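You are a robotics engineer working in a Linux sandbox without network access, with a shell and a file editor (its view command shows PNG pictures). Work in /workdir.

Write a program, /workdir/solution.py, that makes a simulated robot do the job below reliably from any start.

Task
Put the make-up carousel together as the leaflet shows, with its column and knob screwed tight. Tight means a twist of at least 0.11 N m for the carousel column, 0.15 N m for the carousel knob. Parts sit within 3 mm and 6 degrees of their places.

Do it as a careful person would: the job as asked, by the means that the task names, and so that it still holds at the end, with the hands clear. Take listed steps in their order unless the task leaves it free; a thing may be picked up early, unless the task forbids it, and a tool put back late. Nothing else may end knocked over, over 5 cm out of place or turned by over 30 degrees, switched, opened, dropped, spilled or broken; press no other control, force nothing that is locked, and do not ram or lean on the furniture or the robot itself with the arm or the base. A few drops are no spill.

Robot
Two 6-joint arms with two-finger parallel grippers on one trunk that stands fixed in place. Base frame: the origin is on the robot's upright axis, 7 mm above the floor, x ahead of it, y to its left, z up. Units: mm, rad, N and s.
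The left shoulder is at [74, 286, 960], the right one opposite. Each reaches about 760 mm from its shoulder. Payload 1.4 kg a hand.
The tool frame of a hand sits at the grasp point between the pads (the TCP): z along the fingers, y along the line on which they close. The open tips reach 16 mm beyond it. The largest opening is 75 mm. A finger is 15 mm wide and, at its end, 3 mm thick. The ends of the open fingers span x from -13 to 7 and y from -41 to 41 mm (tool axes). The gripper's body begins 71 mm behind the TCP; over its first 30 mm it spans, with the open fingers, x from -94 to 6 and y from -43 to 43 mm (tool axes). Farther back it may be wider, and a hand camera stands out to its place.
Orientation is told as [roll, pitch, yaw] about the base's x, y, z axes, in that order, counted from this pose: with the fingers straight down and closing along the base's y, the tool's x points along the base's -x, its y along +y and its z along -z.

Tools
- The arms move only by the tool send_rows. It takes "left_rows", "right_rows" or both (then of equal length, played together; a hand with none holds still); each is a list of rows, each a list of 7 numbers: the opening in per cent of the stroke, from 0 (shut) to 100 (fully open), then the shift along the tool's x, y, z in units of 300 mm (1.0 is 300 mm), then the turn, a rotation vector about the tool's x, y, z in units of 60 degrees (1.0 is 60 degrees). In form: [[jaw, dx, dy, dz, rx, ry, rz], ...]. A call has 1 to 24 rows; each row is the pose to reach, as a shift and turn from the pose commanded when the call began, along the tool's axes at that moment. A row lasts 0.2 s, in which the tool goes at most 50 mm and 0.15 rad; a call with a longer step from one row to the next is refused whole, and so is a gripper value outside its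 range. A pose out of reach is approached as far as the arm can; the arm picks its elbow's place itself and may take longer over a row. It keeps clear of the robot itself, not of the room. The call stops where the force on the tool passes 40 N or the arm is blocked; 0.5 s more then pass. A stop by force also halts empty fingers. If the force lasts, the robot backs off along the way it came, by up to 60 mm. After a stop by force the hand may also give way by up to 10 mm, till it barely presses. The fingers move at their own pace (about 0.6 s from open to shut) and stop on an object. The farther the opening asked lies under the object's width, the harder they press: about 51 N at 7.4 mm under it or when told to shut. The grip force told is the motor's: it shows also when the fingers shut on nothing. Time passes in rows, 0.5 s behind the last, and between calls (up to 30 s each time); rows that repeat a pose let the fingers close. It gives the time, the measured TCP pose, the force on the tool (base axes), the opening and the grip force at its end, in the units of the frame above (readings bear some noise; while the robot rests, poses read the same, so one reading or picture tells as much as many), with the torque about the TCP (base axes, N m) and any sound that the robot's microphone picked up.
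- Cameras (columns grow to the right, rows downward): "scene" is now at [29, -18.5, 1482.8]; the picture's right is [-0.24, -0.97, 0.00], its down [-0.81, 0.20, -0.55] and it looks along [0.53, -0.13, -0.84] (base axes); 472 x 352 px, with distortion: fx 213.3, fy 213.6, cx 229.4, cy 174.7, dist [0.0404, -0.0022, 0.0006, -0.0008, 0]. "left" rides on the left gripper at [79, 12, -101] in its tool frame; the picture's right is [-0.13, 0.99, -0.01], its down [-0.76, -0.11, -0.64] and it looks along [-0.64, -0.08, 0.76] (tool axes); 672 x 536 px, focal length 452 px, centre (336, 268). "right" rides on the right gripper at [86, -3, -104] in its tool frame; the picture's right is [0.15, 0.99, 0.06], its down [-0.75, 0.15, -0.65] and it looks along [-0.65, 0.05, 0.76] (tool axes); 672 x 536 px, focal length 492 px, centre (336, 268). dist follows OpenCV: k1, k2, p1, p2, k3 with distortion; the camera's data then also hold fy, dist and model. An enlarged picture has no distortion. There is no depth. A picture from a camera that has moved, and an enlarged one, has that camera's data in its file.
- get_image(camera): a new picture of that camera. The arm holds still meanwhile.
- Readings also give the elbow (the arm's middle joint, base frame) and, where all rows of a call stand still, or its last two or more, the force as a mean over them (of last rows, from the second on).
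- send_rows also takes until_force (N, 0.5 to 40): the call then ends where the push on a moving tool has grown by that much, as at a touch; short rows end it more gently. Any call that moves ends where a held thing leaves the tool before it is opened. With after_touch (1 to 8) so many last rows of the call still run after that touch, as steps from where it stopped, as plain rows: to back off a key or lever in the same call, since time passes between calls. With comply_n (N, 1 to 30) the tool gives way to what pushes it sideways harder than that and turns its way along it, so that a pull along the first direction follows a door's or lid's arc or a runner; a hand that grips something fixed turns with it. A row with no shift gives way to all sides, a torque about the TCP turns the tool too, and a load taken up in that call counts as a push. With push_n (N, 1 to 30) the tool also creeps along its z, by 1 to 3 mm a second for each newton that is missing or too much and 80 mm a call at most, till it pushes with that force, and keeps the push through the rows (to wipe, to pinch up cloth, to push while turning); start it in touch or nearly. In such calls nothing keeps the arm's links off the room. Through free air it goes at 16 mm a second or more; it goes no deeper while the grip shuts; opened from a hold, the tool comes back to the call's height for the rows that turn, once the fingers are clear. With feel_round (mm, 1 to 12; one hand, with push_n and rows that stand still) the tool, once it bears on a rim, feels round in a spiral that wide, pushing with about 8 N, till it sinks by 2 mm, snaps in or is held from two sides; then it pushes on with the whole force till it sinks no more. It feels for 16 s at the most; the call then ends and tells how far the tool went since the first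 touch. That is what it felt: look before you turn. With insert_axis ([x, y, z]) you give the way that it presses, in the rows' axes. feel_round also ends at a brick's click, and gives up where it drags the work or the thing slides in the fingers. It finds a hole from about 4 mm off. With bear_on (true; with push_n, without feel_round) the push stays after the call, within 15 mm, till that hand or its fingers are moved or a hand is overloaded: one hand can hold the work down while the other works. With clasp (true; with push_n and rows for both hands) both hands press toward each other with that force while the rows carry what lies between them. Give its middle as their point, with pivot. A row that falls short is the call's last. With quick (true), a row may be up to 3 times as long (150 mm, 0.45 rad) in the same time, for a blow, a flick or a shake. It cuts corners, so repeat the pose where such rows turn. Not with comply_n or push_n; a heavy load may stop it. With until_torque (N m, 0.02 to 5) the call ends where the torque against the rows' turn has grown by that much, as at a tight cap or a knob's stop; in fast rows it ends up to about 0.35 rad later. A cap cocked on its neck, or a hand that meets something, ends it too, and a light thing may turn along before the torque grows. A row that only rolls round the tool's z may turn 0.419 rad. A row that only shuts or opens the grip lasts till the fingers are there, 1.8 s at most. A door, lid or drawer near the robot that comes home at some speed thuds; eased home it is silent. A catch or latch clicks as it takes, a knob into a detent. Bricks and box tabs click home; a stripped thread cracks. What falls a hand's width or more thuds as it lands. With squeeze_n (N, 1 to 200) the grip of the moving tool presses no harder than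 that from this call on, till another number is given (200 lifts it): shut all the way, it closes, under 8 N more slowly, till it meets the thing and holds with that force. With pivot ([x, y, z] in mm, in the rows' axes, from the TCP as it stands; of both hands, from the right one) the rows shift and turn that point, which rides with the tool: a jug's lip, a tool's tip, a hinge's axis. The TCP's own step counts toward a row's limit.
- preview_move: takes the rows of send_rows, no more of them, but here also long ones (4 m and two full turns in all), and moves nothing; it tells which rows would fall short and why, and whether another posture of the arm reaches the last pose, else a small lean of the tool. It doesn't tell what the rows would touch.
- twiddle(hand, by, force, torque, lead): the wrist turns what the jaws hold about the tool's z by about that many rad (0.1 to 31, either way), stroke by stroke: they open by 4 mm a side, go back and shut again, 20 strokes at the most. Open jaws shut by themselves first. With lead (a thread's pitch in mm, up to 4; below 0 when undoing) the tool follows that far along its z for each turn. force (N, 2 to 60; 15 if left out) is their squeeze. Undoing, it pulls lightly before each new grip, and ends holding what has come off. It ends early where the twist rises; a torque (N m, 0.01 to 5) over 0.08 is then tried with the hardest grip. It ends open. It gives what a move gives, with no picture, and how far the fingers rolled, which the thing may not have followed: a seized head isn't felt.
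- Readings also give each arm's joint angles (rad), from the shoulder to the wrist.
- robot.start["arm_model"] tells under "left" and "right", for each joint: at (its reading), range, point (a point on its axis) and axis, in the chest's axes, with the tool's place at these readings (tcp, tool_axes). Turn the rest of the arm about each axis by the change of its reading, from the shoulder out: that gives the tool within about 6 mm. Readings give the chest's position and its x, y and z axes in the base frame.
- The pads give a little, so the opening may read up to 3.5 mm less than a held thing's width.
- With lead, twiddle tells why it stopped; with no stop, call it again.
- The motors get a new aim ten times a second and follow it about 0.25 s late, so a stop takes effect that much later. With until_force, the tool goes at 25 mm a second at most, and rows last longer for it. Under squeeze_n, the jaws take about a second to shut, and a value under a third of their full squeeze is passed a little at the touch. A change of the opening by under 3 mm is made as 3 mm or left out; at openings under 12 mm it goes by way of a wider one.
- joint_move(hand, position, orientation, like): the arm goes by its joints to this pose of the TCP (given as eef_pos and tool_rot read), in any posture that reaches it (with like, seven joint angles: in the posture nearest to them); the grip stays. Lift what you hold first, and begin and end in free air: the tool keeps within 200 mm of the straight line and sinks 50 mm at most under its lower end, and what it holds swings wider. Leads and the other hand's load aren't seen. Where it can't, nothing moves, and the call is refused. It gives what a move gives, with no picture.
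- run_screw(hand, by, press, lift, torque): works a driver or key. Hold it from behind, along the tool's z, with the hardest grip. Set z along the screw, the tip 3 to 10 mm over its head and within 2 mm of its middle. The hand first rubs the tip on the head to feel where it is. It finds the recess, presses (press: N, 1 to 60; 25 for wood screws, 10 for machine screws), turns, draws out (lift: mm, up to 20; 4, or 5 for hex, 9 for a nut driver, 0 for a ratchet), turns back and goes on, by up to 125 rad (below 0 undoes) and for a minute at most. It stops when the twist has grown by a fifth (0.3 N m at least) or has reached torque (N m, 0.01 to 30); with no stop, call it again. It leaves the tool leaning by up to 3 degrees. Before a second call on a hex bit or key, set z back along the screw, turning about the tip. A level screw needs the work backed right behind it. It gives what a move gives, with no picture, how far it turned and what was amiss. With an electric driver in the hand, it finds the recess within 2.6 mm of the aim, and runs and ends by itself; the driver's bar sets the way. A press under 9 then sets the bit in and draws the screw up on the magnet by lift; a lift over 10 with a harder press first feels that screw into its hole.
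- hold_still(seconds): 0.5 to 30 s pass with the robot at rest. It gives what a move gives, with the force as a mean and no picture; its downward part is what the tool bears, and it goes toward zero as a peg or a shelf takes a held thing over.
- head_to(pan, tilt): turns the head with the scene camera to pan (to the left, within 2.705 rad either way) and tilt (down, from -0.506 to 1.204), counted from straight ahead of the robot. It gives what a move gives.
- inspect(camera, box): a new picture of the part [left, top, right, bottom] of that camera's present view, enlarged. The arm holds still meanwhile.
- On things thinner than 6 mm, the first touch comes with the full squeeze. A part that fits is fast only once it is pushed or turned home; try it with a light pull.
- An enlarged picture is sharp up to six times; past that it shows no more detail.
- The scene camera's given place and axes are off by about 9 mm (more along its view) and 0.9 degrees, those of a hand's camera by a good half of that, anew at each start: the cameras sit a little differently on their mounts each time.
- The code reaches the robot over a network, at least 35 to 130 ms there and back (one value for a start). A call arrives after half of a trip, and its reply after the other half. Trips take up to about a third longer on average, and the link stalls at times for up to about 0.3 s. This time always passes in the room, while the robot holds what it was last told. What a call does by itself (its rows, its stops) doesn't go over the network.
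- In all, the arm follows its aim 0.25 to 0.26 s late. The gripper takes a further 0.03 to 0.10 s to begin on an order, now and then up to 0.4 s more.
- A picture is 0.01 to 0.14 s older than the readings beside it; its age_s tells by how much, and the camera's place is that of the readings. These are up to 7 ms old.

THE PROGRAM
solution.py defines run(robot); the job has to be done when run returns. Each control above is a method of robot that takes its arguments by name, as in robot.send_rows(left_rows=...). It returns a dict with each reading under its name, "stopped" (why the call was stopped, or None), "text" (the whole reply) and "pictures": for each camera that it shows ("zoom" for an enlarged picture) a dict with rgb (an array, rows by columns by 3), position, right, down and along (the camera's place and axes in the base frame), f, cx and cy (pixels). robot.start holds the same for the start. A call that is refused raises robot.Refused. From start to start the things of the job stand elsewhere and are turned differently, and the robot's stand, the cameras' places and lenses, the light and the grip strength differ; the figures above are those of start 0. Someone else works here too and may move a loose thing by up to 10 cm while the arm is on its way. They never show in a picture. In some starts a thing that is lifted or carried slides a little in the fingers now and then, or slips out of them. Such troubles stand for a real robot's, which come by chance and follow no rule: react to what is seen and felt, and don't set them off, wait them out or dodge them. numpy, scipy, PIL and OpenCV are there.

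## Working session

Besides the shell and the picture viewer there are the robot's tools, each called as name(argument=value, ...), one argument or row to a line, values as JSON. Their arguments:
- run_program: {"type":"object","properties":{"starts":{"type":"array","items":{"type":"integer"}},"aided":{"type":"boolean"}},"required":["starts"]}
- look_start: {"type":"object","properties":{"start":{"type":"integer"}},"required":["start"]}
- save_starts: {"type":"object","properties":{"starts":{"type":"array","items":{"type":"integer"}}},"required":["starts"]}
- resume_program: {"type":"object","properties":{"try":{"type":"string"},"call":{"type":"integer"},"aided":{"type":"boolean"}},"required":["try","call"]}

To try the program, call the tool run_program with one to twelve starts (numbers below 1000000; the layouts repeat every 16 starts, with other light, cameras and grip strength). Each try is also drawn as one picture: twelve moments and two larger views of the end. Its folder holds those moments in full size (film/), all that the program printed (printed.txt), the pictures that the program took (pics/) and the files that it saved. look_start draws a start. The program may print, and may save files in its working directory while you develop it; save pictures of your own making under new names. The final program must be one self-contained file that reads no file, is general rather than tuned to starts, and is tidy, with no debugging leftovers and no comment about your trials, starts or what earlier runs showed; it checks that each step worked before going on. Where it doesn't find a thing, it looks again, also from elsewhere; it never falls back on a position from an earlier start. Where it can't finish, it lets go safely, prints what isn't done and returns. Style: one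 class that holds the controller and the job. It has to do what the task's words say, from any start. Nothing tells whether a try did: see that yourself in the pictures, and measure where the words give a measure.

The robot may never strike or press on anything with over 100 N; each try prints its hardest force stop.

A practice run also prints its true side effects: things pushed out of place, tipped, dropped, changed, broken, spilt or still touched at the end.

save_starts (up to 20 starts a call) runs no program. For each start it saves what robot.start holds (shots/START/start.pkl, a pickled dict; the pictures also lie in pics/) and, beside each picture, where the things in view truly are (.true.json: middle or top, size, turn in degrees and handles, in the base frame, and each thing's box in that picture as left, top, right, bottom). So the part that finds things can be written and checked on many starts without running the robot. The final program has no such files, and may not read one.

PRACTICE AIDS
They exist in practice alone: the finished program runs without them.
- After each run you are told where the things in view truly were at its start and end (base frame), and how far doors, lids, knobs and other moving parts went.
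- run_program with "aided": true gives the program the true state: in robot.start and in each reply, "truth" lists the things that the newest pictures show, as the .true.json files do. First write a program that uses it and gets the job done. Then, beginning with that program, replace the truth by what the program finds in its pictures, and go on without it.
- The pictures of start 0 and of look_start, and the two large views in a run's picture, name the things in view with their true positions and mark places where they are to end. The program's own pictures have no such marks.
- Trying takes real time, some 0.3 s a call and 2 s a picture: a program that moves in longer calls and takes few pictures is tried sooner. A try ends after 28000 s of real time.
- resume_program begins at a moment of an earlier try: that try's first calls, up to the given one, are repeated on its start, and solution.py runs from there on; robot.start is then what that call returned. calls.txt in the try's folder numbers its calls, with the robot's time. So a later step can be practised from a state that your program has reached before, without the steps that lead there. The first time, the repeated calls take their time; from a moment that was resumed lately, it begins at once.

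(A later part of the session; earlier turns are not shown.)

run_program(
  starts=[1,2,3,4,6,7,8,9,10,11,12,14],
  aided=true,
)

```text
start 1: the program ran to its end; ended at 164 s after 119 calls; force stops 0; side effects: none; picture: runs/007_start1/film.png
truly, at the start (base frame, mm): carousel foot middle [661.0, -243.0, 761.0], turned -126.0 degrees; ball ring middle [475.0, -212.0, 741.0], turned -7.0 degrees; lower carousel tier middle [736.0, -22.0, 761.0], turned -45.0 degrees; carousel divider middle [394.0, -397.0, 771.0], turned 18.0 degrees; carousel divider middle [405.0, -432.0, 771.0], turned 18.0 degrees; carousel divider middle [416.0, -466.0, 771.0], turned 18.0 degrees; carousel divider middle [424.0, -486.0, 771.0], turned -155.0 degrees; carousel divider middle [449.0, -547.0, 771.0], turned -167.0 degrees; carousel divider middle [461.0, -580.0, 771.0], turned -150.0 degrees; upper carousel tier middle [661.0, -488.0, 746.0], turned 175.0 degrees; brush cup middle [495.0, -18.0, 767.0], turned 115.0 degrees; brush cup middle [552.0, 4.0, 767.0], turned 70.0 degrees; brush cup middle [538.0, 95.0, 767.0], turned -62.0 degrees; carousel column middle [471.0, -89.0, 751.0], turned 121.0 degrees; carousel knob middle [582.0, 145.0, 750.0], turned 128.0 degrees; boxed mascara middle [401.0, -634.0, 746.0], turned -38.0 degrees
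truly, at the end (base frame, mm): carousel foot middle [661.0, -243.0, 761.0], turned -126.0 degrees; ball ring middle [475.0, -212.0, 741.0], turned -7.0 degrees; lower carousel tier middle [736.0, -22.0, 761.0], turned -45.0 degrees; carousel divider middle [394.0, -397.0, 771.0], turned 18.0 degrees; carousel divider middle [405.0, -432.0, 771.0], turned 18.0 degrees; carousel divider middle [416.0, -466.0, 771.0], turned 18.0 degrees; carousel divider middle [424.0, -486.0, 771.0], turned -155.0 degrees; carousel divider middle [449.0, -547.0, 771.0], turned -167.0 degrees; carousel divider middle [461.0, -580.0, 771.0], turned -150.0 degrees; upper carousel tier middle [661.0, -488.0, 746.0], turned 175.0 degrees; brush cup middle [495.0, -18.0, 767.0], turned 115.0 degrees; brush cup middle [552.0, 4.0, 767.0], turned 70.0 degrees; brush cup middle [538.0, 95.0, 767.0], turned -62.0 degrees; carousel column middle [471.0, -89.0, 751.0], turned 121.0 degrees; carousel knob middle [582.0, 145.0, 750.0], turned 128.0 degrees; boxed mascara middle [401.0, -634.0, 746.0], turned -38.0 degrees

start 2: the program ran to its end; ended at 160 s after 120 calls; force stops 1, the hardest at 47 N; side effects: none; picture: runs/007_start2/film.png
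truly, at the start (base frame, mm): carousel foot middle [461.0, -151.0, 767.0], turned 79.0 degrees; ball ring middle [481.0, -508.0, 749.0], turned 175.0 degrees; lower carousel tier middle [718.0, -5.0, 767.0], turned 172.0 degrees; carousel divider middle [462.0, -337.0, 775.0], turned 143.0 degrees; carousel divider middle [430.0, -351.0, 775.0], turned 137.0 degrees; carousel divider middle [446.0, -392.0, 775.0], turned 163.0 degrees; carousel divider middle [420.0, -423.0, 775.0], turned 156.0 degrees; carousel divider middle [377.0, -434.0, 775.0], turned 146.0 degrees; carousel divider middle [383.0, -473.0, 775.0], turned 145.0 degrees; upper carousel tier middle [632.0, -348.0, 753.0], turned 124.0 degrees; brush cup middle [473.0, 228.0, 772.0], turned 115.0 degrees; brush cup middle [582.0, 19.0, 772.0], turned -142.0 degrees; brush cup middle [585.0, 204.0, 772.0], turned -152.0 degrees; carousel column middle [558.0, 146.0, 758.0], turned 10.0 degrees; carousel knob middle [445.0, -26.0, 757.0], turned -133.0 degrees; divider holder middle [416.0, -415.0, 754.0], turned -122.0 degrees
truly, at the end (base frame, mm): carousel foot middle [461.0, -151.0, 767.0], turned 79.0 degrees; ball ring middle [481.0, -508.0, 749.0], turned 175.0 degrees; lower carousel tier middle [718.0, -5.0, 767.0], turned 172.0 degrees; carousel divider middle [462.0, -337.0, 775.0], turned 143.0 degrees; carousel divider middle [430.0, -351.0, 775.0], turned 137.0 degrees; carousel divider middle [446.0, -392.0, 775.0], turned 163.0 degrees; carousel divider middle [420.0, -423.0, 775.0], turned 156.0 degrees; carousel divider middle [377.0, -434.0, 775.0], turned 146.0 degrees; carousel divider middle [383.0, -473.0, 775.0], turned 145.0 degrees; upper carousel tier middle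 [632.0, -348.0, 753.0], turned 124.0 degrees; brush cup middle [473.0, 228.0, 772.0], turned 115.0 degrees; brush cup middle [582.0, 19.0, 772.0], turned -142.0 degrees; brush cup middle [585.0, 204.0, 772.0], turned -152.0 degrees; carousel column middle [558.0, 146.0, 758.0], turned 10.0 degrees; carousel knob middle [445.0, -26.0, 757.0], turned -133.0 degrees; divider holder middle [416.0, -415.0, 754.0], turned -122.0 degrees
truly, parts that move: pink gift box right front ear turns from 90 (shut) to 0 (open) degrees: -0 at the start, -0 to -0 on the way, -0 at the end

start 3: the program ran to its end; ended at 156 s after 119 calls; force stops 0; side effects: none; picture: runs/007_start3/film.png
truly, at the start (base frame, mm): carousel foot middle [509.0, -73.0, 769.0], turned 44.0 degrees; ball ring middle [504.0, -256.0, 751.0], turned -180.0 degrees; lower carousel tier middle [590.0, 285.0, 769.0], turned -83.0 degrees; carousel divider middle [364.0, -214.0, 778.0], turned 0.0 degrees; carousel divider middle [378.0, -235.0, 778.0], turned -179.0 degrees; carousel divider middle [360.0, -260.0, 778.0], turned -177.0 degrees; carousel divider middle [361.0, -286.0, 778.0], turned -5.0 degrees; carousel divider middle [368.0, -344.0, 778.0], turned -177.0 degrees; carousel divider middle [372.0, -379.0, 778.0], turned 172.0 degrees; upper carousel tier middle [708.0, -316.0, 755.0], turned -25.0 degrees; brush cup middle [374.0, 274.0, 775.0], turned 3.0 degrees; brush cup middle [450.0, 119.0, 775.0], turned 42.0 degrees; brush cup middle [439.0, 359.0, 775.0], turned -117.0 degrees; carousel column middle [693.0, 6.0, 760.0], turned 86.0 degrees; carousel knob middle [392.0, 96.0, 759.0], turned -12.0 degrees; divider holder middle [379.0, -284.0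, 756.0], turned -89.0 degrees
truly, at the end (base frame, mm): carousel foot middle [509.0, -73.0, 769.0], turned 44.0 degrees; ball ring middle [504.0, -256.0, 751.0], turned -180.0 degrees; lower carousel tier middle [590.0, 285.0, 769.0], turned -83.0 degrees; carousel divider middle [364.0, -214.0, 778.0], turned 0.0 degrees; carousel divider middle [378.0, -235.0, 778.0], turned -179.0 degrees; carousel divider middle [360.0, -260.0, 778.0], turned -177.0 degrees; carousel divider middle [361.0, -286.0, 778.0], turned -5.0 degrees; carousel divider middle [368.0, -344.0, 778.0], turned -177.0 degrees; carousel divider middle [372.0, -379.0, 778.0], turned 172.0 degrees; upper carousel tier middle [708.0, -316.0, 755.0], turned -25.0 degrees; brush cup middle [374.0, 274.0, 775.0], turned 3.0 degrees; brush cup middle [450.0, 119.0, 775.0], turned 42.0 degrees; brush cup middle [439.0, 359.0, 775.0], turned -117.0 degrees; carousel column middle [693.0, 6.0, 760.0], turned 86.0 degrees; carousel knob middle [392.0, 96.0, 759.0], turned -12.0 degrees; pink gift box right front ear middle [370.0, -637.0, 747.0], turned to -0.0 degrees (shut 90.0, open 0.0)
truly, parts that move: pink gift box right front ear turns from 90 (shut) to 0 (open) degrees: -0 at the start, -0 to -0 on the way, -0 at the end

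start 4: the program ran to its end; ended at 163 s after 119 calls; force stops 0; side effects: none; picture: runs/007_start4/film.png
truly, at the start (base frame, mm): carousel foot middle [605.0, 53.0, 755.0], turned 85.0 degrees; ball ring middle [435.0, 123.0, 737.0], turned 119.0 degrees; lower carousel tier middle [562.0, 310.0, 755.0], turned -38.0 degrees; carousel divider middle [463.0, -171.0, 764.0], turned -159.0 degrees; carousel divider middle [486.0, -205.0, 764.0], turned -154.0 degrees; carousel divider middle [502.0, -230.0, 764.0], turned -157.0 degrees; carousel divider middle [510.0, -258.0, 764.0], turned -162.0 degrees; carousel divider middle [505.0, -302.0, 764.0], turned -164.0 degrees; carousel divider middle [530.0, -325.0, 764.0], turned -163.0 degrees; upper carousel tier middle [732.0, -175.0, 742.0], turned -132.0 degrees; brush cup middle [415.0, 202.0, 761.0], turned 166.0 degrees; brush cup middle [359.0, 390.0, 761.0], turned -112.0 degrees; brush cup middle [370.0, 458.0, 761.0], turned -2.0 degrees; carousel column middle [429.0, -78.0, 746.0], turned -11.0 degrees; carousel knob middle [432.0, 59.0, 745.0], turned -97.0 degrees; pink gift box right front ear middle [526.0, -538.0, 733.0], turned to -0.0 degrees (shut 90.0, open 0.0)
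truly, at the end (base frame, mm): carousel foot middle [605.0, 53.0, 755.0], turned 85.0 degrees; ball ring middle [435.0, 123.0, 737.0], turned 119.0 degrees; lower carousel tier middle [562.0, 310.0, 755.0], turned -38.0 degrees; carousel divider middle [463.0, -171.0, 764.0], turned -159.0 degrees; carousel divider middle [486.0, -205.0, 764.0], turned -154.0 degrees; carousel divider middle [502.0, -230.0, 764.0], turned -157.0 degrees; carousel divider middle [510.0, -258.0, 764.0], turned -162.0 degrees; carousel divider middle [505.0, -302.0, 764.0], turned -164.0 degrees; carousel divider middle [530.0, -325.0, 764.0], turned -163.0 degrees; upper carousel tier middle [732.0, -175.0, 742.0], turned -132.0 degrees; brush cup middle [415.0, 202.0, 761.0], turned 166.0 degrees; brush cup middle [359.0, 390.0, 761.0], turned -112.0 degrees; brush cup middle [370.0, 458.0, 761.0], turned -2.0 degrees; carousel column middle [429.0, -78.0, 746.0], turned -11.0 degrees; carousel knob middle [432.0, 59.0, 745.0], turned -97.0 degrees; bamboo tray middle [284.0, 830.0, 749.0], turned -37.0 degrees
truly, parts that move: pink gift box right front ear turns from 90 (shut) to 0 (open) degrees: -0 at the start, -0 to -0 on the way, -0 at the end

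start 6: the program ran to its end; ended at 177 s after 120 calls; force stops 0; side effects: none; picture: runs/007_start6/film.png
truly, at the start (base frame, mm): carousel foot middle [530.0, -2.0, 757.0], turned -29.0 degrees; ball ring middle [728.0, 77.0, 737.0], turned 0.0 degrees; lower carousel tier middle [646.0, 286.0, 757.0], turned -75.0 degrees; carousel divider middle [468.0, -185.0, 767.0], turned 177.0 degrees; carousel divider middle [449.0, -221.0, 767.0], turned -178.0 degrees; carousel divider middle [441.0, -270.0, 767.0], turned 175.0 degrees; carousel divider middle [436.0, -293.0, 767.0], turned 178.0 degrees; carousel divider middle [430.0, -353.0, 767.0], turned 175.0 degrees; carousel divider middle [431.0, -380.0, 767.0], turned -5.0 degrees; upper carousel tier middle [741.0, -314.0, 742.0], turned 118.0 degrees; brush cup middle [452.0, 310.0, 763.0], turned 91.0 degrees; brush cup middle [470.0, 225.0, 763.0], turned 162.0 degrees; brush cup middle [397.0, 395.0, 763.0], turned 123.0 degrees; carousel column middle [653.0, -144.0, 747.0], turned -1.0 degrees; carousel knob middle [378.0, 122.0, 746.0], turned -45.0 degrees; pink gift box right front ear middle [439.0, -617.0, 732.0], turned to -0.0 degrees (shut 90.0, open 0.0)
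truly, at the end (base frame, mm): carousel foot middle [530.0, -2.0, 757.0], turned -29.0 degrees; ball ring middle [728.0, 77.0, 737.0], turned 0.0 degrees; lower carousel tier middle [646.0, 286.0, 757.0], turned -75.0 degrees; carousel divider middle [468.0, -185.0, 767.0], turned 177.0 degrees; carousel divider middle [449.0, -221.0, 767.0], turned -178.0 degrees; carousel divider middle [441.0, -270.0, 767.0], turned 175.0 degrees; carousel divider middle [436.0, -293.0, 767.0], turned 178.0 degrees; carousel divider middle [430.0, -353.0, 767.0], turned 175.0 degrees; carousel divider middle [431.0, -380.0, 767.0], turned -5.0 degrees; upper carousel tier middle [741.0, -314.0, 742.0], turned 118.0 degrees; brush cup middle [452.0, 310.0, 763.0], turned 91.0 degrees; brush cup middle [470.0, 225.0, 763.0], turned 162.0 degrees; brush cup middle [397.0, 395.0, 763.0], turned 123.0 degrees; carousel column middle [653.0, -144.0, 747.0], turned -1.0 degrees; carousel knob middle [378.0, 122.0, 746.0], turned -45.0 degrees; pink gift box right front ear middle [439.0, -617.0, 732.0], turned to -0.0 degrees (shut 90.0, open 0.0)
truly, parts that move: pink gift box right front ear turns from 90 (shut) to 0 (open) degrees: -0 at the start, -0 to -0 on the way, -0 at the end

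start 7: the program ran to its end; ended at 148 s after 119 calls; force stops 1, the hardest at 52 N; side effects: none; picture: runs/007_start7/film.png
truly, at the start (base frame, mm): carousel foot middle [675.0, -159.0, 766.0], turned 88.0 degrees; ball ring middle [449.0, -200.0, 747.0], turned -110.0 degrees; lower carousel tier middle [643.0, 90.0, 766.0], turned -92.0 degrees; carousel divider middle [448.0, -298.0, 776.0], turned 167.0 degrees; carousel divider middle [430.0, -344.0, 776.0], turned 178.0 degrees; carousel divider middle [432.0, -367.0, 776.0], turned 167.0 degrees; carousel divider middle [422.0, -387.0, 776.0], turned 170.0 degrees; carousel divider middle [416.0, -421.0, 776.0], turned -9.0 degrees; carousel divider middle [409.0, -471.0, 776.0], turned -13.0 degrees; upper carousel tier middle [597.0, -381.0, 752.0], turned -3.0 degrees; brush cup middle [565.0, 200.0, 772.0], turned 25.0 degrees; brush cup middle [471.0, 54.0, 772.0], turned 27.0 degrees; brush cup middle [406.0, 108.0, 772.0], turned -128.0 degrees; carousel column middle [469.0, -115.0, 757.0], turned -71.0 degrees; carousel knob middle [479.0, 138.0, 755.0], turned -154.0 degrees; bamboo tray middle [425.0, 607.0, 758.0], turned -47.0 degrees
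truly, at the end (base frame, mm): carousel foot middle [675.0, -159.0, 766.0], turned 88.0 degrees; ball ring middle [449.0, -200.0, 747.0], turned -110.0 degrees; lower carousel tier middle [643.0, 90.0, 766.0], turned -92.0 degrees; carousel divider middle [448.0, -298.0, 776.0], turned 167.0 degrees; carousel divider middle [430.0, -344.0, 776.0], turned 178.0 degrees; carousel divider middle [432.0, -367.0, 776.0], turned 167.0 degrees; carousel divider middle [422.0, -387.0, 776.0], turned 170.0 degrees; carousel divider middle [416.0, -421.0, 776.0], turned -9.0 degrees; carousel divider middle [409.0, -471.0, 776.0], turned -13.0 degrees; upper carousel tier middle [597.0, -381.0, 752.0], turned -3.0 degrees; brush cup middle [565.0, 200.0, 772.0], turned 25.0 degrees; brush cup middle [475.0, 60.0, 772.0], turned 26.0 degrees; brush cup middle [430.0, 95.0, 772.0], turned -142.0 degrees; carousel column middle [469.0, -115.0, 757.0], turned -71.0 degrees; carousel knob middle [479.0, 138.0, 755.0], turned -154.0 degrees; divider holder middle [428.0, -384.0, 753.0], turned -103.0 degrees

start 8: the program ran to its end; ended at 151 s after 118 calls; force stops 0; side effects: none; picture: runs/007_start8/film.png
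truly, at the start (base frame, mm): carousel foot middle [535.0, -48.0, 757.0], turned 153.0 degrees; ball ring middle [454.0, 227.0, 739.0], turned 164.0 degrees; lower carousel tier middle [653.0, 287.0, 757.0], turned 32.0 degrees; carousel divider middle [454.0, -218.0, 767.0], turned -157.0 degrees; carousel divider middle [455.0, -250.0, 767.0], turned -170.0 degrees; carousel divider middle [464.0, -280.0, 767.0], turned -168.0 degrees; carousel divider middle [492.0, -337.0, 767.0], turned -172.0 degrees; carousel divider middle [508.0, -370.0, 767.0], turned -170.0 degrees; carousel divider middle [508.0, -395.0, 767.0], turned 15.0 degrees; upper carousel tier middle [659.0, -256.0, 743.0], turned -153.0 degrees; brush cup middle [704.0, 31.0, 764.0], turned 142.0 degrees; brush cup middle [521.0, 311.0, 764.0], turned -112.0 degrees; brush cup middle [423.0, 344.0, 764.0], turned 166.0 degrees; carousel column middle [403.0, -81.0, 748.0], turned 105.0 degrees; carousel knob middle [656.0, -46.0, 747.0], turned 87.0 degrees; pink gift box right front ear middle [382.0, -621.0, 734.0], turned to -0.0 degrees (shut 90.0, open 0.0)
truly, at the end (base frame, mm): carousel foot middle [535.0, -48.0, 757.0], turned 153.0 degrees; ball ring middle [454.0, 227.0, 739.0], turned 164.0 degrees; lower carousel tier middle [653.0, 287.0, 757.0], turned 32.0 degrees; carousel divider middle [454.0, -218.0, 767.0], turned -157.0 degrees; carousel divider middle [455.0, -250.0, 767.0], turned -170.0 degrees; carousel divider middle [464.0, -280.0, 767.0], turned -168.0 degrees; carousel divider middle [492.0, -337.0, 767.0], turned -172.0 degrees; carousel divider middle [508.0, -370.0, 767.0], turned -170.0 degrees; carousel divider middle [508.0, -395.0, 767.0], turned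 15.0 degrees; upper carousel tier middle [659.0, -256.0, 743.0], turned -153.0 degrees; brush cup middle [704.0, 31.0, 764.0], turned 142.0 degrees; brush cup middle [521.0, 311.0, 764.0], turned -112.0 degrees; brush cup middle [423.0, 344.0, 764.0], turned 166.0 degrees; carousel column middle [403.0, -81.0, 748.0], turned 105.0 degrees; carousel knob middle [656.0, -46.0, 747.0], turned 87.0 degrees; pink gift box right front ear middle [382.0, -621.0, 734.0], turned to -0.0 degrees (shut 90.0, open 0.0)
truly, parts that move: pink gift box right front ear turns from 90 (shut) to 0 (open) degrees: -0 at the start, -0 to -0 on the way, -0 at the end

start 9: the program ran to its end; ended at 141 s after 120 calls; force stops 0; side effects: none; picture: runs/007_start9/film.png
truly, at the start (base frame, mm): carousel foot middle [554.0, -35.0, 761.0], turned -35.0 degrees; ball ring middle [368.0, 106.0, 742.0], turned 3.0 degrees; lower carousel tier middle [605.0, 216.0, 761.0], turned -175.0 degrees; carousel divider middle [361.0, -284.0, 770.0], turned -144.0 degrees; carousel divider middle [373.0, -315.0, 770.0], turned -151.0 degrees; carousel divider middle [409.0, -350.0, 770.0], turned 23.0 degrees; carousel divider middle [423.0, -382.0, 770.0], turned -157.0 degrees; carousel divider middle [430.0, -406.0, 770.0], turned -151.0 degrees; carousel divider middle [465.0, -430.0, 770.0], turned -172.0 degrees; upper carousel tier middle [600.0, -339.0, 747.0], turned -133.0 degrees; brush cup middle [366.0, 206.0, 767.0], turned 61.0 degrees; brush cup middle [441.0, 151.0, 767.0], turned -61.0 degrees; brush cup middle [417.0, 275.0, 767.0], turned -47.0 degrees; carousel column middle [371.0, -120.0, 752.0], turned 143.0 degrees; carousel knob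 middle [379.0, -45.0, 751.0], turned -145.0 degrees; divider holder middle [416.0, -366.0, 748.0], turned -67.0 degrees
truly, at the end (base frame, mm): carousel foot middle [554.0, -35.0, 761.0], turned -35.0 degrees; ball ring middle [368.0, 106.0, 742.0], turned 3.0 degrees; lower carousel tier middle [605.0, 216.0, 761.0], turned -175.0 degrees; carousel divider middle [361.0, -284.0, 770.0], turned -144.0 degrees; carousel divider middle [373.0, -315.0, 770.0], turned -151.0 degrees; carousel divider middle [409.0, -350.0, 770.0], turned 23.0 degrees; carousel divider middle [423.0, -382.0, 770.0], turned -157.0 degrees; carousel divider middle [430.0, -406.0, 770.0], turned -151.0 degrees; carousel divider middle [465.0, -430.0, 770.0], turned -172.0 degrees; upper carousel tier middle [600.0, -339.0, 747.0], turned -133.0 degrees; brush cup middle [441.0, 151.0, 767.0], turned -61.0 degrees; carousel column middle [371.0, -120.0, 752.0], turned 143.0 degrees; carousel knob middle [379.0, -45.0, 751.0], turned -145.0 degrees; divider holder middle [416.0, -366.0, 748.0], turned -67.0 degrees; carousel leaflet middle [857.0, -226.0, 869.0], turned -98.0 degrees

start 10: the program ran to its end; ended at 166 s after 118 calls; force stops 0; side effects: none; picture: runs/007_start10/film.png
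truly, at the start (base frame, mm): carousel foot middle [555.0, 28.0, 760.0], turned -96.0 degrees; ball ring middle [380.0, 83.0, 742.0], turned 167.0 degrees; lower carousel tier middle [585.0, 235.0, 760.0], turned -76.0 degrees; carousel divider middle [536.0, -226.0, 769.0], turned 0.0 degrees; carousel divider middle [560.0, -244.0, 769.0], turned -167.0 degrees; carousel divider middle [516.0, -270.0, 769.0], turned -171.0 degrees; carousel divider middle [512.0, -317.0, 769.0], turned 1.0 degrees; carousel divider middle [520.0, -370.0, 769.0], turned -179.0 degrees; carousel divider middle [537.0, -390.0, 769.0], turned 0.0 degrees; upper carousel tier middle [778.0, -203.0, 747.0], turned -141.0 degrees; brush cup middle [406.0, 297.0, 766.0], turned 80.0 degrees; brush cup middle [385.0, 182.0, 766.0], turned -160.0 degrees; brush cup middle [552.0, 375.0, 766.0], turned 13.0 degrees; carousel column middle [550.0, -120.0, 752.0], turned -168.0 degrees; carousel knob middle [711.0, 41.0, 750.0], turned -35.0 degrees; pink gift box right front ear middle [473.0, -641.0, 739.0], turned to -0.0 degrees (shut 90.0, open 0.0)
truly, at the end (base frame, mm): carousel foot middle [555.0, 28.0, 760.0], turned -96.0 degrees; ball ring middle [380.0, 83.0, 742.0], turned 167.0 degrees; lower carousel tier middle [585.0, 235.0, 760.0], turned -76.0 degrees; carousel divider middle [536.0, -226.0, 769.0], turned 0.0 degrees; carousel divider middle [560.0, -244.0, 769.0], turned -167.0 degrees; carousel divider middle [516.0, -270.0, 769.0], turned -171.0 degrees; carousel divider middle [512.0, -317.0, 769.0], turned 1.0 degrees; carousel divider middle [520.0, -370.0, 769.0], turned -179.0 degrees; carousel divider middle [537.0, -390.0, 769.0], turned 0.0 degrees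; upper carousel tier middle [778.0, -203.0, 747.0], turned -141.0 degrees; brush cup middle [406.0, 297.0, 766.0], turned 80.0 degrees; brush cup middle [412.0, 125.0, 756.0], turned -111.0 degrees; brush cup middle [552.0, 375.0, 766.0], turned 13.0 degrees; carousel column middle [550.0, -120.0, 752.0], turned -168.0 degrees; carousel knob middle [711.0, 41.0, 750.0], turned -35.0 degrees; bamboo tray middle [325.0, 741.0, 754.0], turned -41.0 degrees
truly, parts that move: pink gift box right front ear turns from 90 (shut) to 0 (open) degrees: -0 at the start, -0 to -0 on the way, -0 at the end

start 11: the program ran to its end; ended at 153 s after 118 calls; force stops 1, the hardest at 42 N; side effects: none; picture: runs/007_start11/film.png
truly, at the start (base frame, mm): carousel foot middle [638.0, -33.0, 766.0], turned -80.0 degrees; ball ring middle [470.0, -156.0, 747.0], turned 55.0 degrees; lower carousel tier middle [634.0, 237.0, 766.0], turned -110.0 degrees; carousel divider middle [491.0, -220.0, 775.0], turned 19.0 degrees; carousel divider middle [479.0, -271.0, 775.0], turned -168.0 degrees; carousel divider middle [508.0, -307.0, 775.0], turned -163.0 degrees; carousel divider middle [526.0, -320.0, 775.0], turned -161.0 degrees; carousel divider middle [534.0, -341.0, 775.0], turned -170.0 degrees; upper carousel tier middle [671.0, -259.0, 751.0], turned 154.0 degrees; brush cup middle [486.0, 287.0, 772.0], turned -33.0 degrees; brush cup middle [664.0, 89.0, 772.0], turned 175.0 degrees; brush cup middle [464.0, 97.0, 772.0], turned -39.0 degrees; carousel column middle [749.0, -47.0, 756.0], turned 64.0 degrees; carousel knob middle [472.0, -68.0, 755.0], turned 170.0 degrees; divider holder middle [520.0, -303.0, 752.0], turned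 -71.0 degrees; bamboo tray middle [432.0, 702.0, 758.0], turned -45.0 degrees
truly, at the end (base frame, mm): carousel foot middle [638.0, -33.0, 766.0], turned -80.0 degrees; ball ring middle [470.0, -156.0, 747.0], turned 55.0 degrees; lower carousel tier middle [634.0, 237.0, 766.0], turned -110.0 degrees; carousel divider middle [498.0, -204.0, 775.0], turned 15.0 degrees; carousel divider middle [475.0, -274.0, 763.0], turned -168.0 degrees; carousel divider middle [509.0, -296.0, 775.0], turned -165.0 degrees; carousel divider middle [524.0, -303.0, 775.0], turned -165.0 degrees; carousel divider middle [528.0, -319.0, 771.0], turned -165.0 degrees; carousel divider middle [562.0, -360.0, 764.0], turned -165.0 degrees; upper carousel tier middle [671.0, -259.0, 751.0], turned 154.0 degrees; brush cup middle [486.0, 287.0, 772.0], turned -33.0 degrees; brush cup middle [664.0, 89.0, 772.0], turned 175.0 degrees; brush cup middle [464.0, 97.0, 772.0], turned -39.0 degrees; carousel column middle [749.0, -47.0, 756.0], turned 64.0 degrees; carousel knob middle [472.0, -68.0, 755.0], turned 170.0 degrees; bamboo tray middle [432.0, 702.0, 758.0], turned -45.0 degrees

start 12: the program ran to its end; ended at 162 s after 118 calls; force stops 0; side effects: none; picture: runs/007_start12/film.png
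truly, at the start (base frame, mm): carousel foot middle [561.0, -117.0, 759.0], turned -78.0 degrees; ball ring middle [674.0, -199.0, 740.0], turned 128.0 degrees; lower carousel tier middle [643.0, 121.0, 759.0], turned -8.0 degrees; carousel divider middle [431.0, -300.0, 768.0], turned -5.0 degrees; carousel divider middle [423.0, -344.0, 768.0], turned 176.0 degrees; carousel divider middle [428.0, -381.0, 768.0], turned 169.0 degrees; carousel divider middle [422.0, -400.0, 768.0], turned -6.0 degrees; carousel divider middle [423.0, -421.0, 768.0], turned 179.0 degrees; carousel divider middle [416.0, -467.0, 768.0], turned -5.0 degrees; upper carousel tier middle [594.0, -335.0, 745.0], turned 98.0 degrees; brush cup middle [431.0, 123.0, 765.0], turned -122.0 degrees; brush cup middle [572.0, 288.0, 765.0], turned 68.0 degrees; brush cup middle [477.0, 292.0, 765.0], turned -80.0 degrees; carousel column middle [445.0, 58.0, 750.0], turned 149.0 degrees; carousel knob middle [679.0, -91.0, 748.0], turned -143.0 degrees; pink gift box right front ear middle [308.0, -684.0, 736.0], turned to -0.0 degrees (shut 90.0, open 0.0)
truly, at the end (base frame, mm): carousel foot middle [561.0, -117.0, 759.0], turned -78.0 degrees; ball ring middle [674.0, -199.0, 740.0], turned 128.0 degrees; lower carousel tier middle [643.0, 121.0, 759.0], turned -8.0 degrees; carousel divider middle [431.0, -300.0, 768.0], turned -5.0 degrees; carousel divider middle [423.0, -344.0, 768.0], turned 176.0 degrees; carousel divider middle [428.0, -381.0, 768.0], turned 169.0 degrees; carousel divider middle [422.0, -400.0, 768.0], turned -6.0 degrees; carousel divider middle [423.0, -421.0, 768.0], turned 179.0 degrees; carousel divider middle [416.0, -467.0, 768.0], turned -5.0 degrees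; upper carousel tier middle [594.0, -335.0, 745.0], turned 98.0 degrees; brush cup middle [431.0, 123.0, 765.0], turned -122.0 degrees; brush cup middle [572.0, 288.0, 765.0], turned 68.0 degrees; brush cup middle [477.0, 292.0, 765.0], turned -80.0 degrees; carousel column middle [445.0, 58.0, 750.0], turned 149.0 degrees; carousel knob middle [679.0, -91.0, 748.0], turned -143.0 degrees; pink gift box right front ear middle [308.0, -684.0, 736.0], turned to -0.0 degrees (shut 90.0, open 0.0)
truly, parts that move: pink gift box right front ear turns from 90 (shut) to 0 (open) degrees: -0 at the start, -0 to -0 on the way, -0 at the end

start 14: the program ran to its end; ended at 170 s after 119 calls; force stops 0; side effects: none; picture: runs/007_start14/film.png
truly, at the start (base frame, mm): carousel foot middle [560.0, 164.0, 753.0], turned -12.0 degrees; ball ring middle [477.0, 16.0, 736.0], turned 5.0 degrees; lower carousel tier middle [498.0, 441.0, 753.0], turned 95.0 degrees; carousel divider middle [486.0, -101.0, 761.0], turned -148.0 degrees; carousel divider middle [498.0, -127.0, 761.0], turned -145.0 degrees; carousel divider middle [487.0, -170.0, 761.0], turned -149.0 degrees; carousel divider middle [527.0, -206.0, 761.0], turned -149.0 degrees; carousel divider middle [548.0, -235.0, 761.0], turned -155.0 degrees; carousel divider middle [564.0, -249.0, 761.0], turned 32.0 degrees; upper carousel tier middle [679.0, -76.0, 740.0], turned 170.0 degrees; brush cup middle [361.0, 213.0, 759.0], turned 153.0 degrees; brush cup middle [297.0, 353.0, 759.0], turned 172.0 degrees; brush cup middle [338.0, 454.0, 759.0], turned -16.0 degrees; carousel column middle [392.0, -45.0, 743.0], turned -164.0 degrees; carousel knob middle [563.0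, 284.0, 743.0], turned 167.0 degrees; pink gift box right front ear middle [579.0, -509.0, 732.0], turned to -0.0 degrees (shut 90.0, open 0.0)
truly, at the end (base frame, mm): carousel foot middle [560.0, 164.0, 753.0], turned -12.0 degrees; ball ring middle [477.0, 16.0, 736.0], turned 5.0 degrees; lower carousel tier middle [498.0, 441.0, 753.0], turned 95.0 degrees; carousel divider middle [486.0, -101.0, 761.0], turned -148.0 degrees; carousel divider middle [498.0, -127.0, 761.0], turned -145.0 degrees; carousel divider middle [487.0, -170.0, 761.0], turned -149.0 degrees; carousel divider middle [527.0, -206.0, 761.0], turned -149.0 degrees; carousel divider middle [548.0, -235.0, 761.0], turned -155.0 degrees; carousel divider middle [564.0, -249.0, 761.0], turned 32.0 degrees; upper carousel tier middle [679.0, -76.0, 740.0], turned 170.0 degrees; brush cup middle [361.0, 213.0, 759.0], turned 153.0 degrees; brush cup middle [297.0, 353.0, 759.0], turned 172.0 degrees; brush cup middle [338.0, 454.0, 759.0], turned -16.0 degrees; carousel column middle [392.0, -45.0, 743.0], turned -164.0 degrees; carousel knob middle [563.0, 284.0, 743.0], turned 167.0 degrees; bamboo tray middle [182.0, 823.0, 747.0], turned -31.0 degrees
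truly, parts that move: pink gift box right front ear turns from 90 (shut) to 0 (open) degrees: -0 at the start, -0 to -0 on the way, -0 at the end
```

```bash
cd /workdir; grep STOP runs/007*/log.txt
```

```text
runs/007_start11/log.txt:STOP stopped in row 17 (right hand): the force on the tool passed its limit at 42 N (the readings are from after the stop); the commanded pose is now the measured one
runs/007_start2/log.txt:STOP stopped in row 3 (left hand): the force on the tool passed its limit at 47 N (the readings are from after the stop); the commanded pose is now the measured one
runs/007_start7/log.txt:STOP stopped in row 2 (left hand): the force on the tool passed its limit at 52 N (the readings are from after the stop); the commanded pose is now the measured one
```

```bash
cd /workdir && ls -la . tools runs tmp | head -150
```

```text
.:
total 40
drwxr-xr-x  8 agent agent 4096 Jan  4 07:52 .
drwxr-xr-x 22 root  root  4096 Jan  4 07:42 ..
drwxr-xr-x  2 agent agent 4096 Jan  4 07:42 pics
drwxr-xr-x 19 agent agent 4096 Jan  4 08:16 runs
drwxr-xr-x 23 agent agent 4096 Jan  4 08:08 shots
-rw-r--r--  1 agent agent 1330 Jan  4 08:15 solution.py
drwxr-xr-x  3 agent agent 4096 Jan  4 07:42 start0
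drwxr-xr-x  2 agent agent 4096 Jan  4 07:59 tmp
drwxr-xr-x  3 agent agent 4096 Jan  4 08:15 tools

runs:
total 76
drwxr-xr-x 19 agent agent 4096 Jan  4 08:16 .
drwxr-xr-x  8 agent agent 4096 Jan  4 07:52 ..
drwxr-xr-x  4 agent agent 4096 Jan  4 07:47 002_start0
drwxr-xr-x  4 agent agent 4096 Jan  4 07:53 003_start0
drwxr-xr-x  4 agent agent 4096 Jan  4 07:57 004_start0
drwxr-xr-x  4 agent agent 4096 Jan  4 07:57 004_start5
drwxr-xr-x  4 agent agent 4096 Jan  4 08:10 006_start0
drwxr-xr-x  4 agent agent 4096 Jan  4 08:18 007_start1
drwxr-xr-x  4 agent agent 4096 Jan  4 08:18 007_start10
drwxr-xr-x  4 agent agent 4096 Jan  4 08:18 007_start11
drwxr-xr-x  4 agent agent 4096 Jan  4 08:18 007_start12
drwxr-xr-x  4 agent agent 4096 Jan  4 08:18 007_start14
drwxr-xr-x  4 agent agent 4096 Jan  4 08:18 007_start2
drwxr-xr-x  4 agent agent 4096 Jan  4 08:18 007_start3
drwxr-xr-x  4 agent agent 4096 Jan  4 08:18 007_start4
drwxr-xr-x  4 agent agent 4096 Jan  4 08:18 007_start6
drwxr-xr-x  4 agent agent 4096 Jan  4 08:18 007_start7
drwxr-xr-x  4 agent agent 4096 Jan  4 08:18 007_start8
drwxr-xr-x  4 agent agent 4096 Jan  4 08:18 007_start9

tmp:
total 167088
drwxr-xr-x 2 agent agent     4096 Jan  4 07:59 .
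drwxr-xr-x 8 agent agent     4096 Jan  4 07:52 ..
-rw-r--r-- 1 agent agent 82702722 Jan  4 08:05 004_start0.pkl
-rw-r--r-- 1 agent agent 81692596 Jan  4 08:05 004_start5.pkl
-rw-r--r-- 1 agent agent     1257 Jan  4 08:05 G.pkl
-rw-r--r-- 1 agent agent  2348811 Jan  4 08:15 a.png
-rw-r--r-- 1 agent agent  4330368 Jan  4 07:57 b.png

tools:
total 68
drwxr-xr-x 3 agent agent 4096 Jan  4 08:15 .
drwxr-xr-x 8 agent agent 4096 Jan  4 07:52 ..
drwxr-xr-x 2 agent agent 4096 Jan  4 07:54 __pycache__
-rw-r--r-- 1 agent agent 3651 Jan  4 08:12 carve.py
-rw-r--r-- 1 agent agent  975 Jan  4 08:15 fing1.py
-rw-r--r-- 1 agent agent  994 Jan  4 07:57 geo1.py
-rw-r--r-- 1 agent agent 5223 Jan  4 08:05 geo2.py
-rw-r--r-- 1 agent agent  955 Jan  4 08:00 geo3.py
-rw-r--r-- 1 agent agent 3058 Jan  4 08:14 geo4.py
-rw-r--r-- 1 agent agent 1219 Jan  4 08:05 kin1.py
-rw-r--r-- 1 agent agent 2767 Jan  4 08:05 kin2.py
-rw-r--r-- 1 agent agent  226 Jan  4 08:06 kin3.py
-rw-r--r-- 1 agent agent  668 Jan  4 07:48 mont.py
-rw-r--r-- 1 agent agent 1097 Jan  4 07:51 truth.py
-rw-r--r-- 1 agent agent 3256 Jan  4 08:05 vis.py
-rw-r--r-- 1 agent agent 3809 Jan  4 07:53 xlib.py
```

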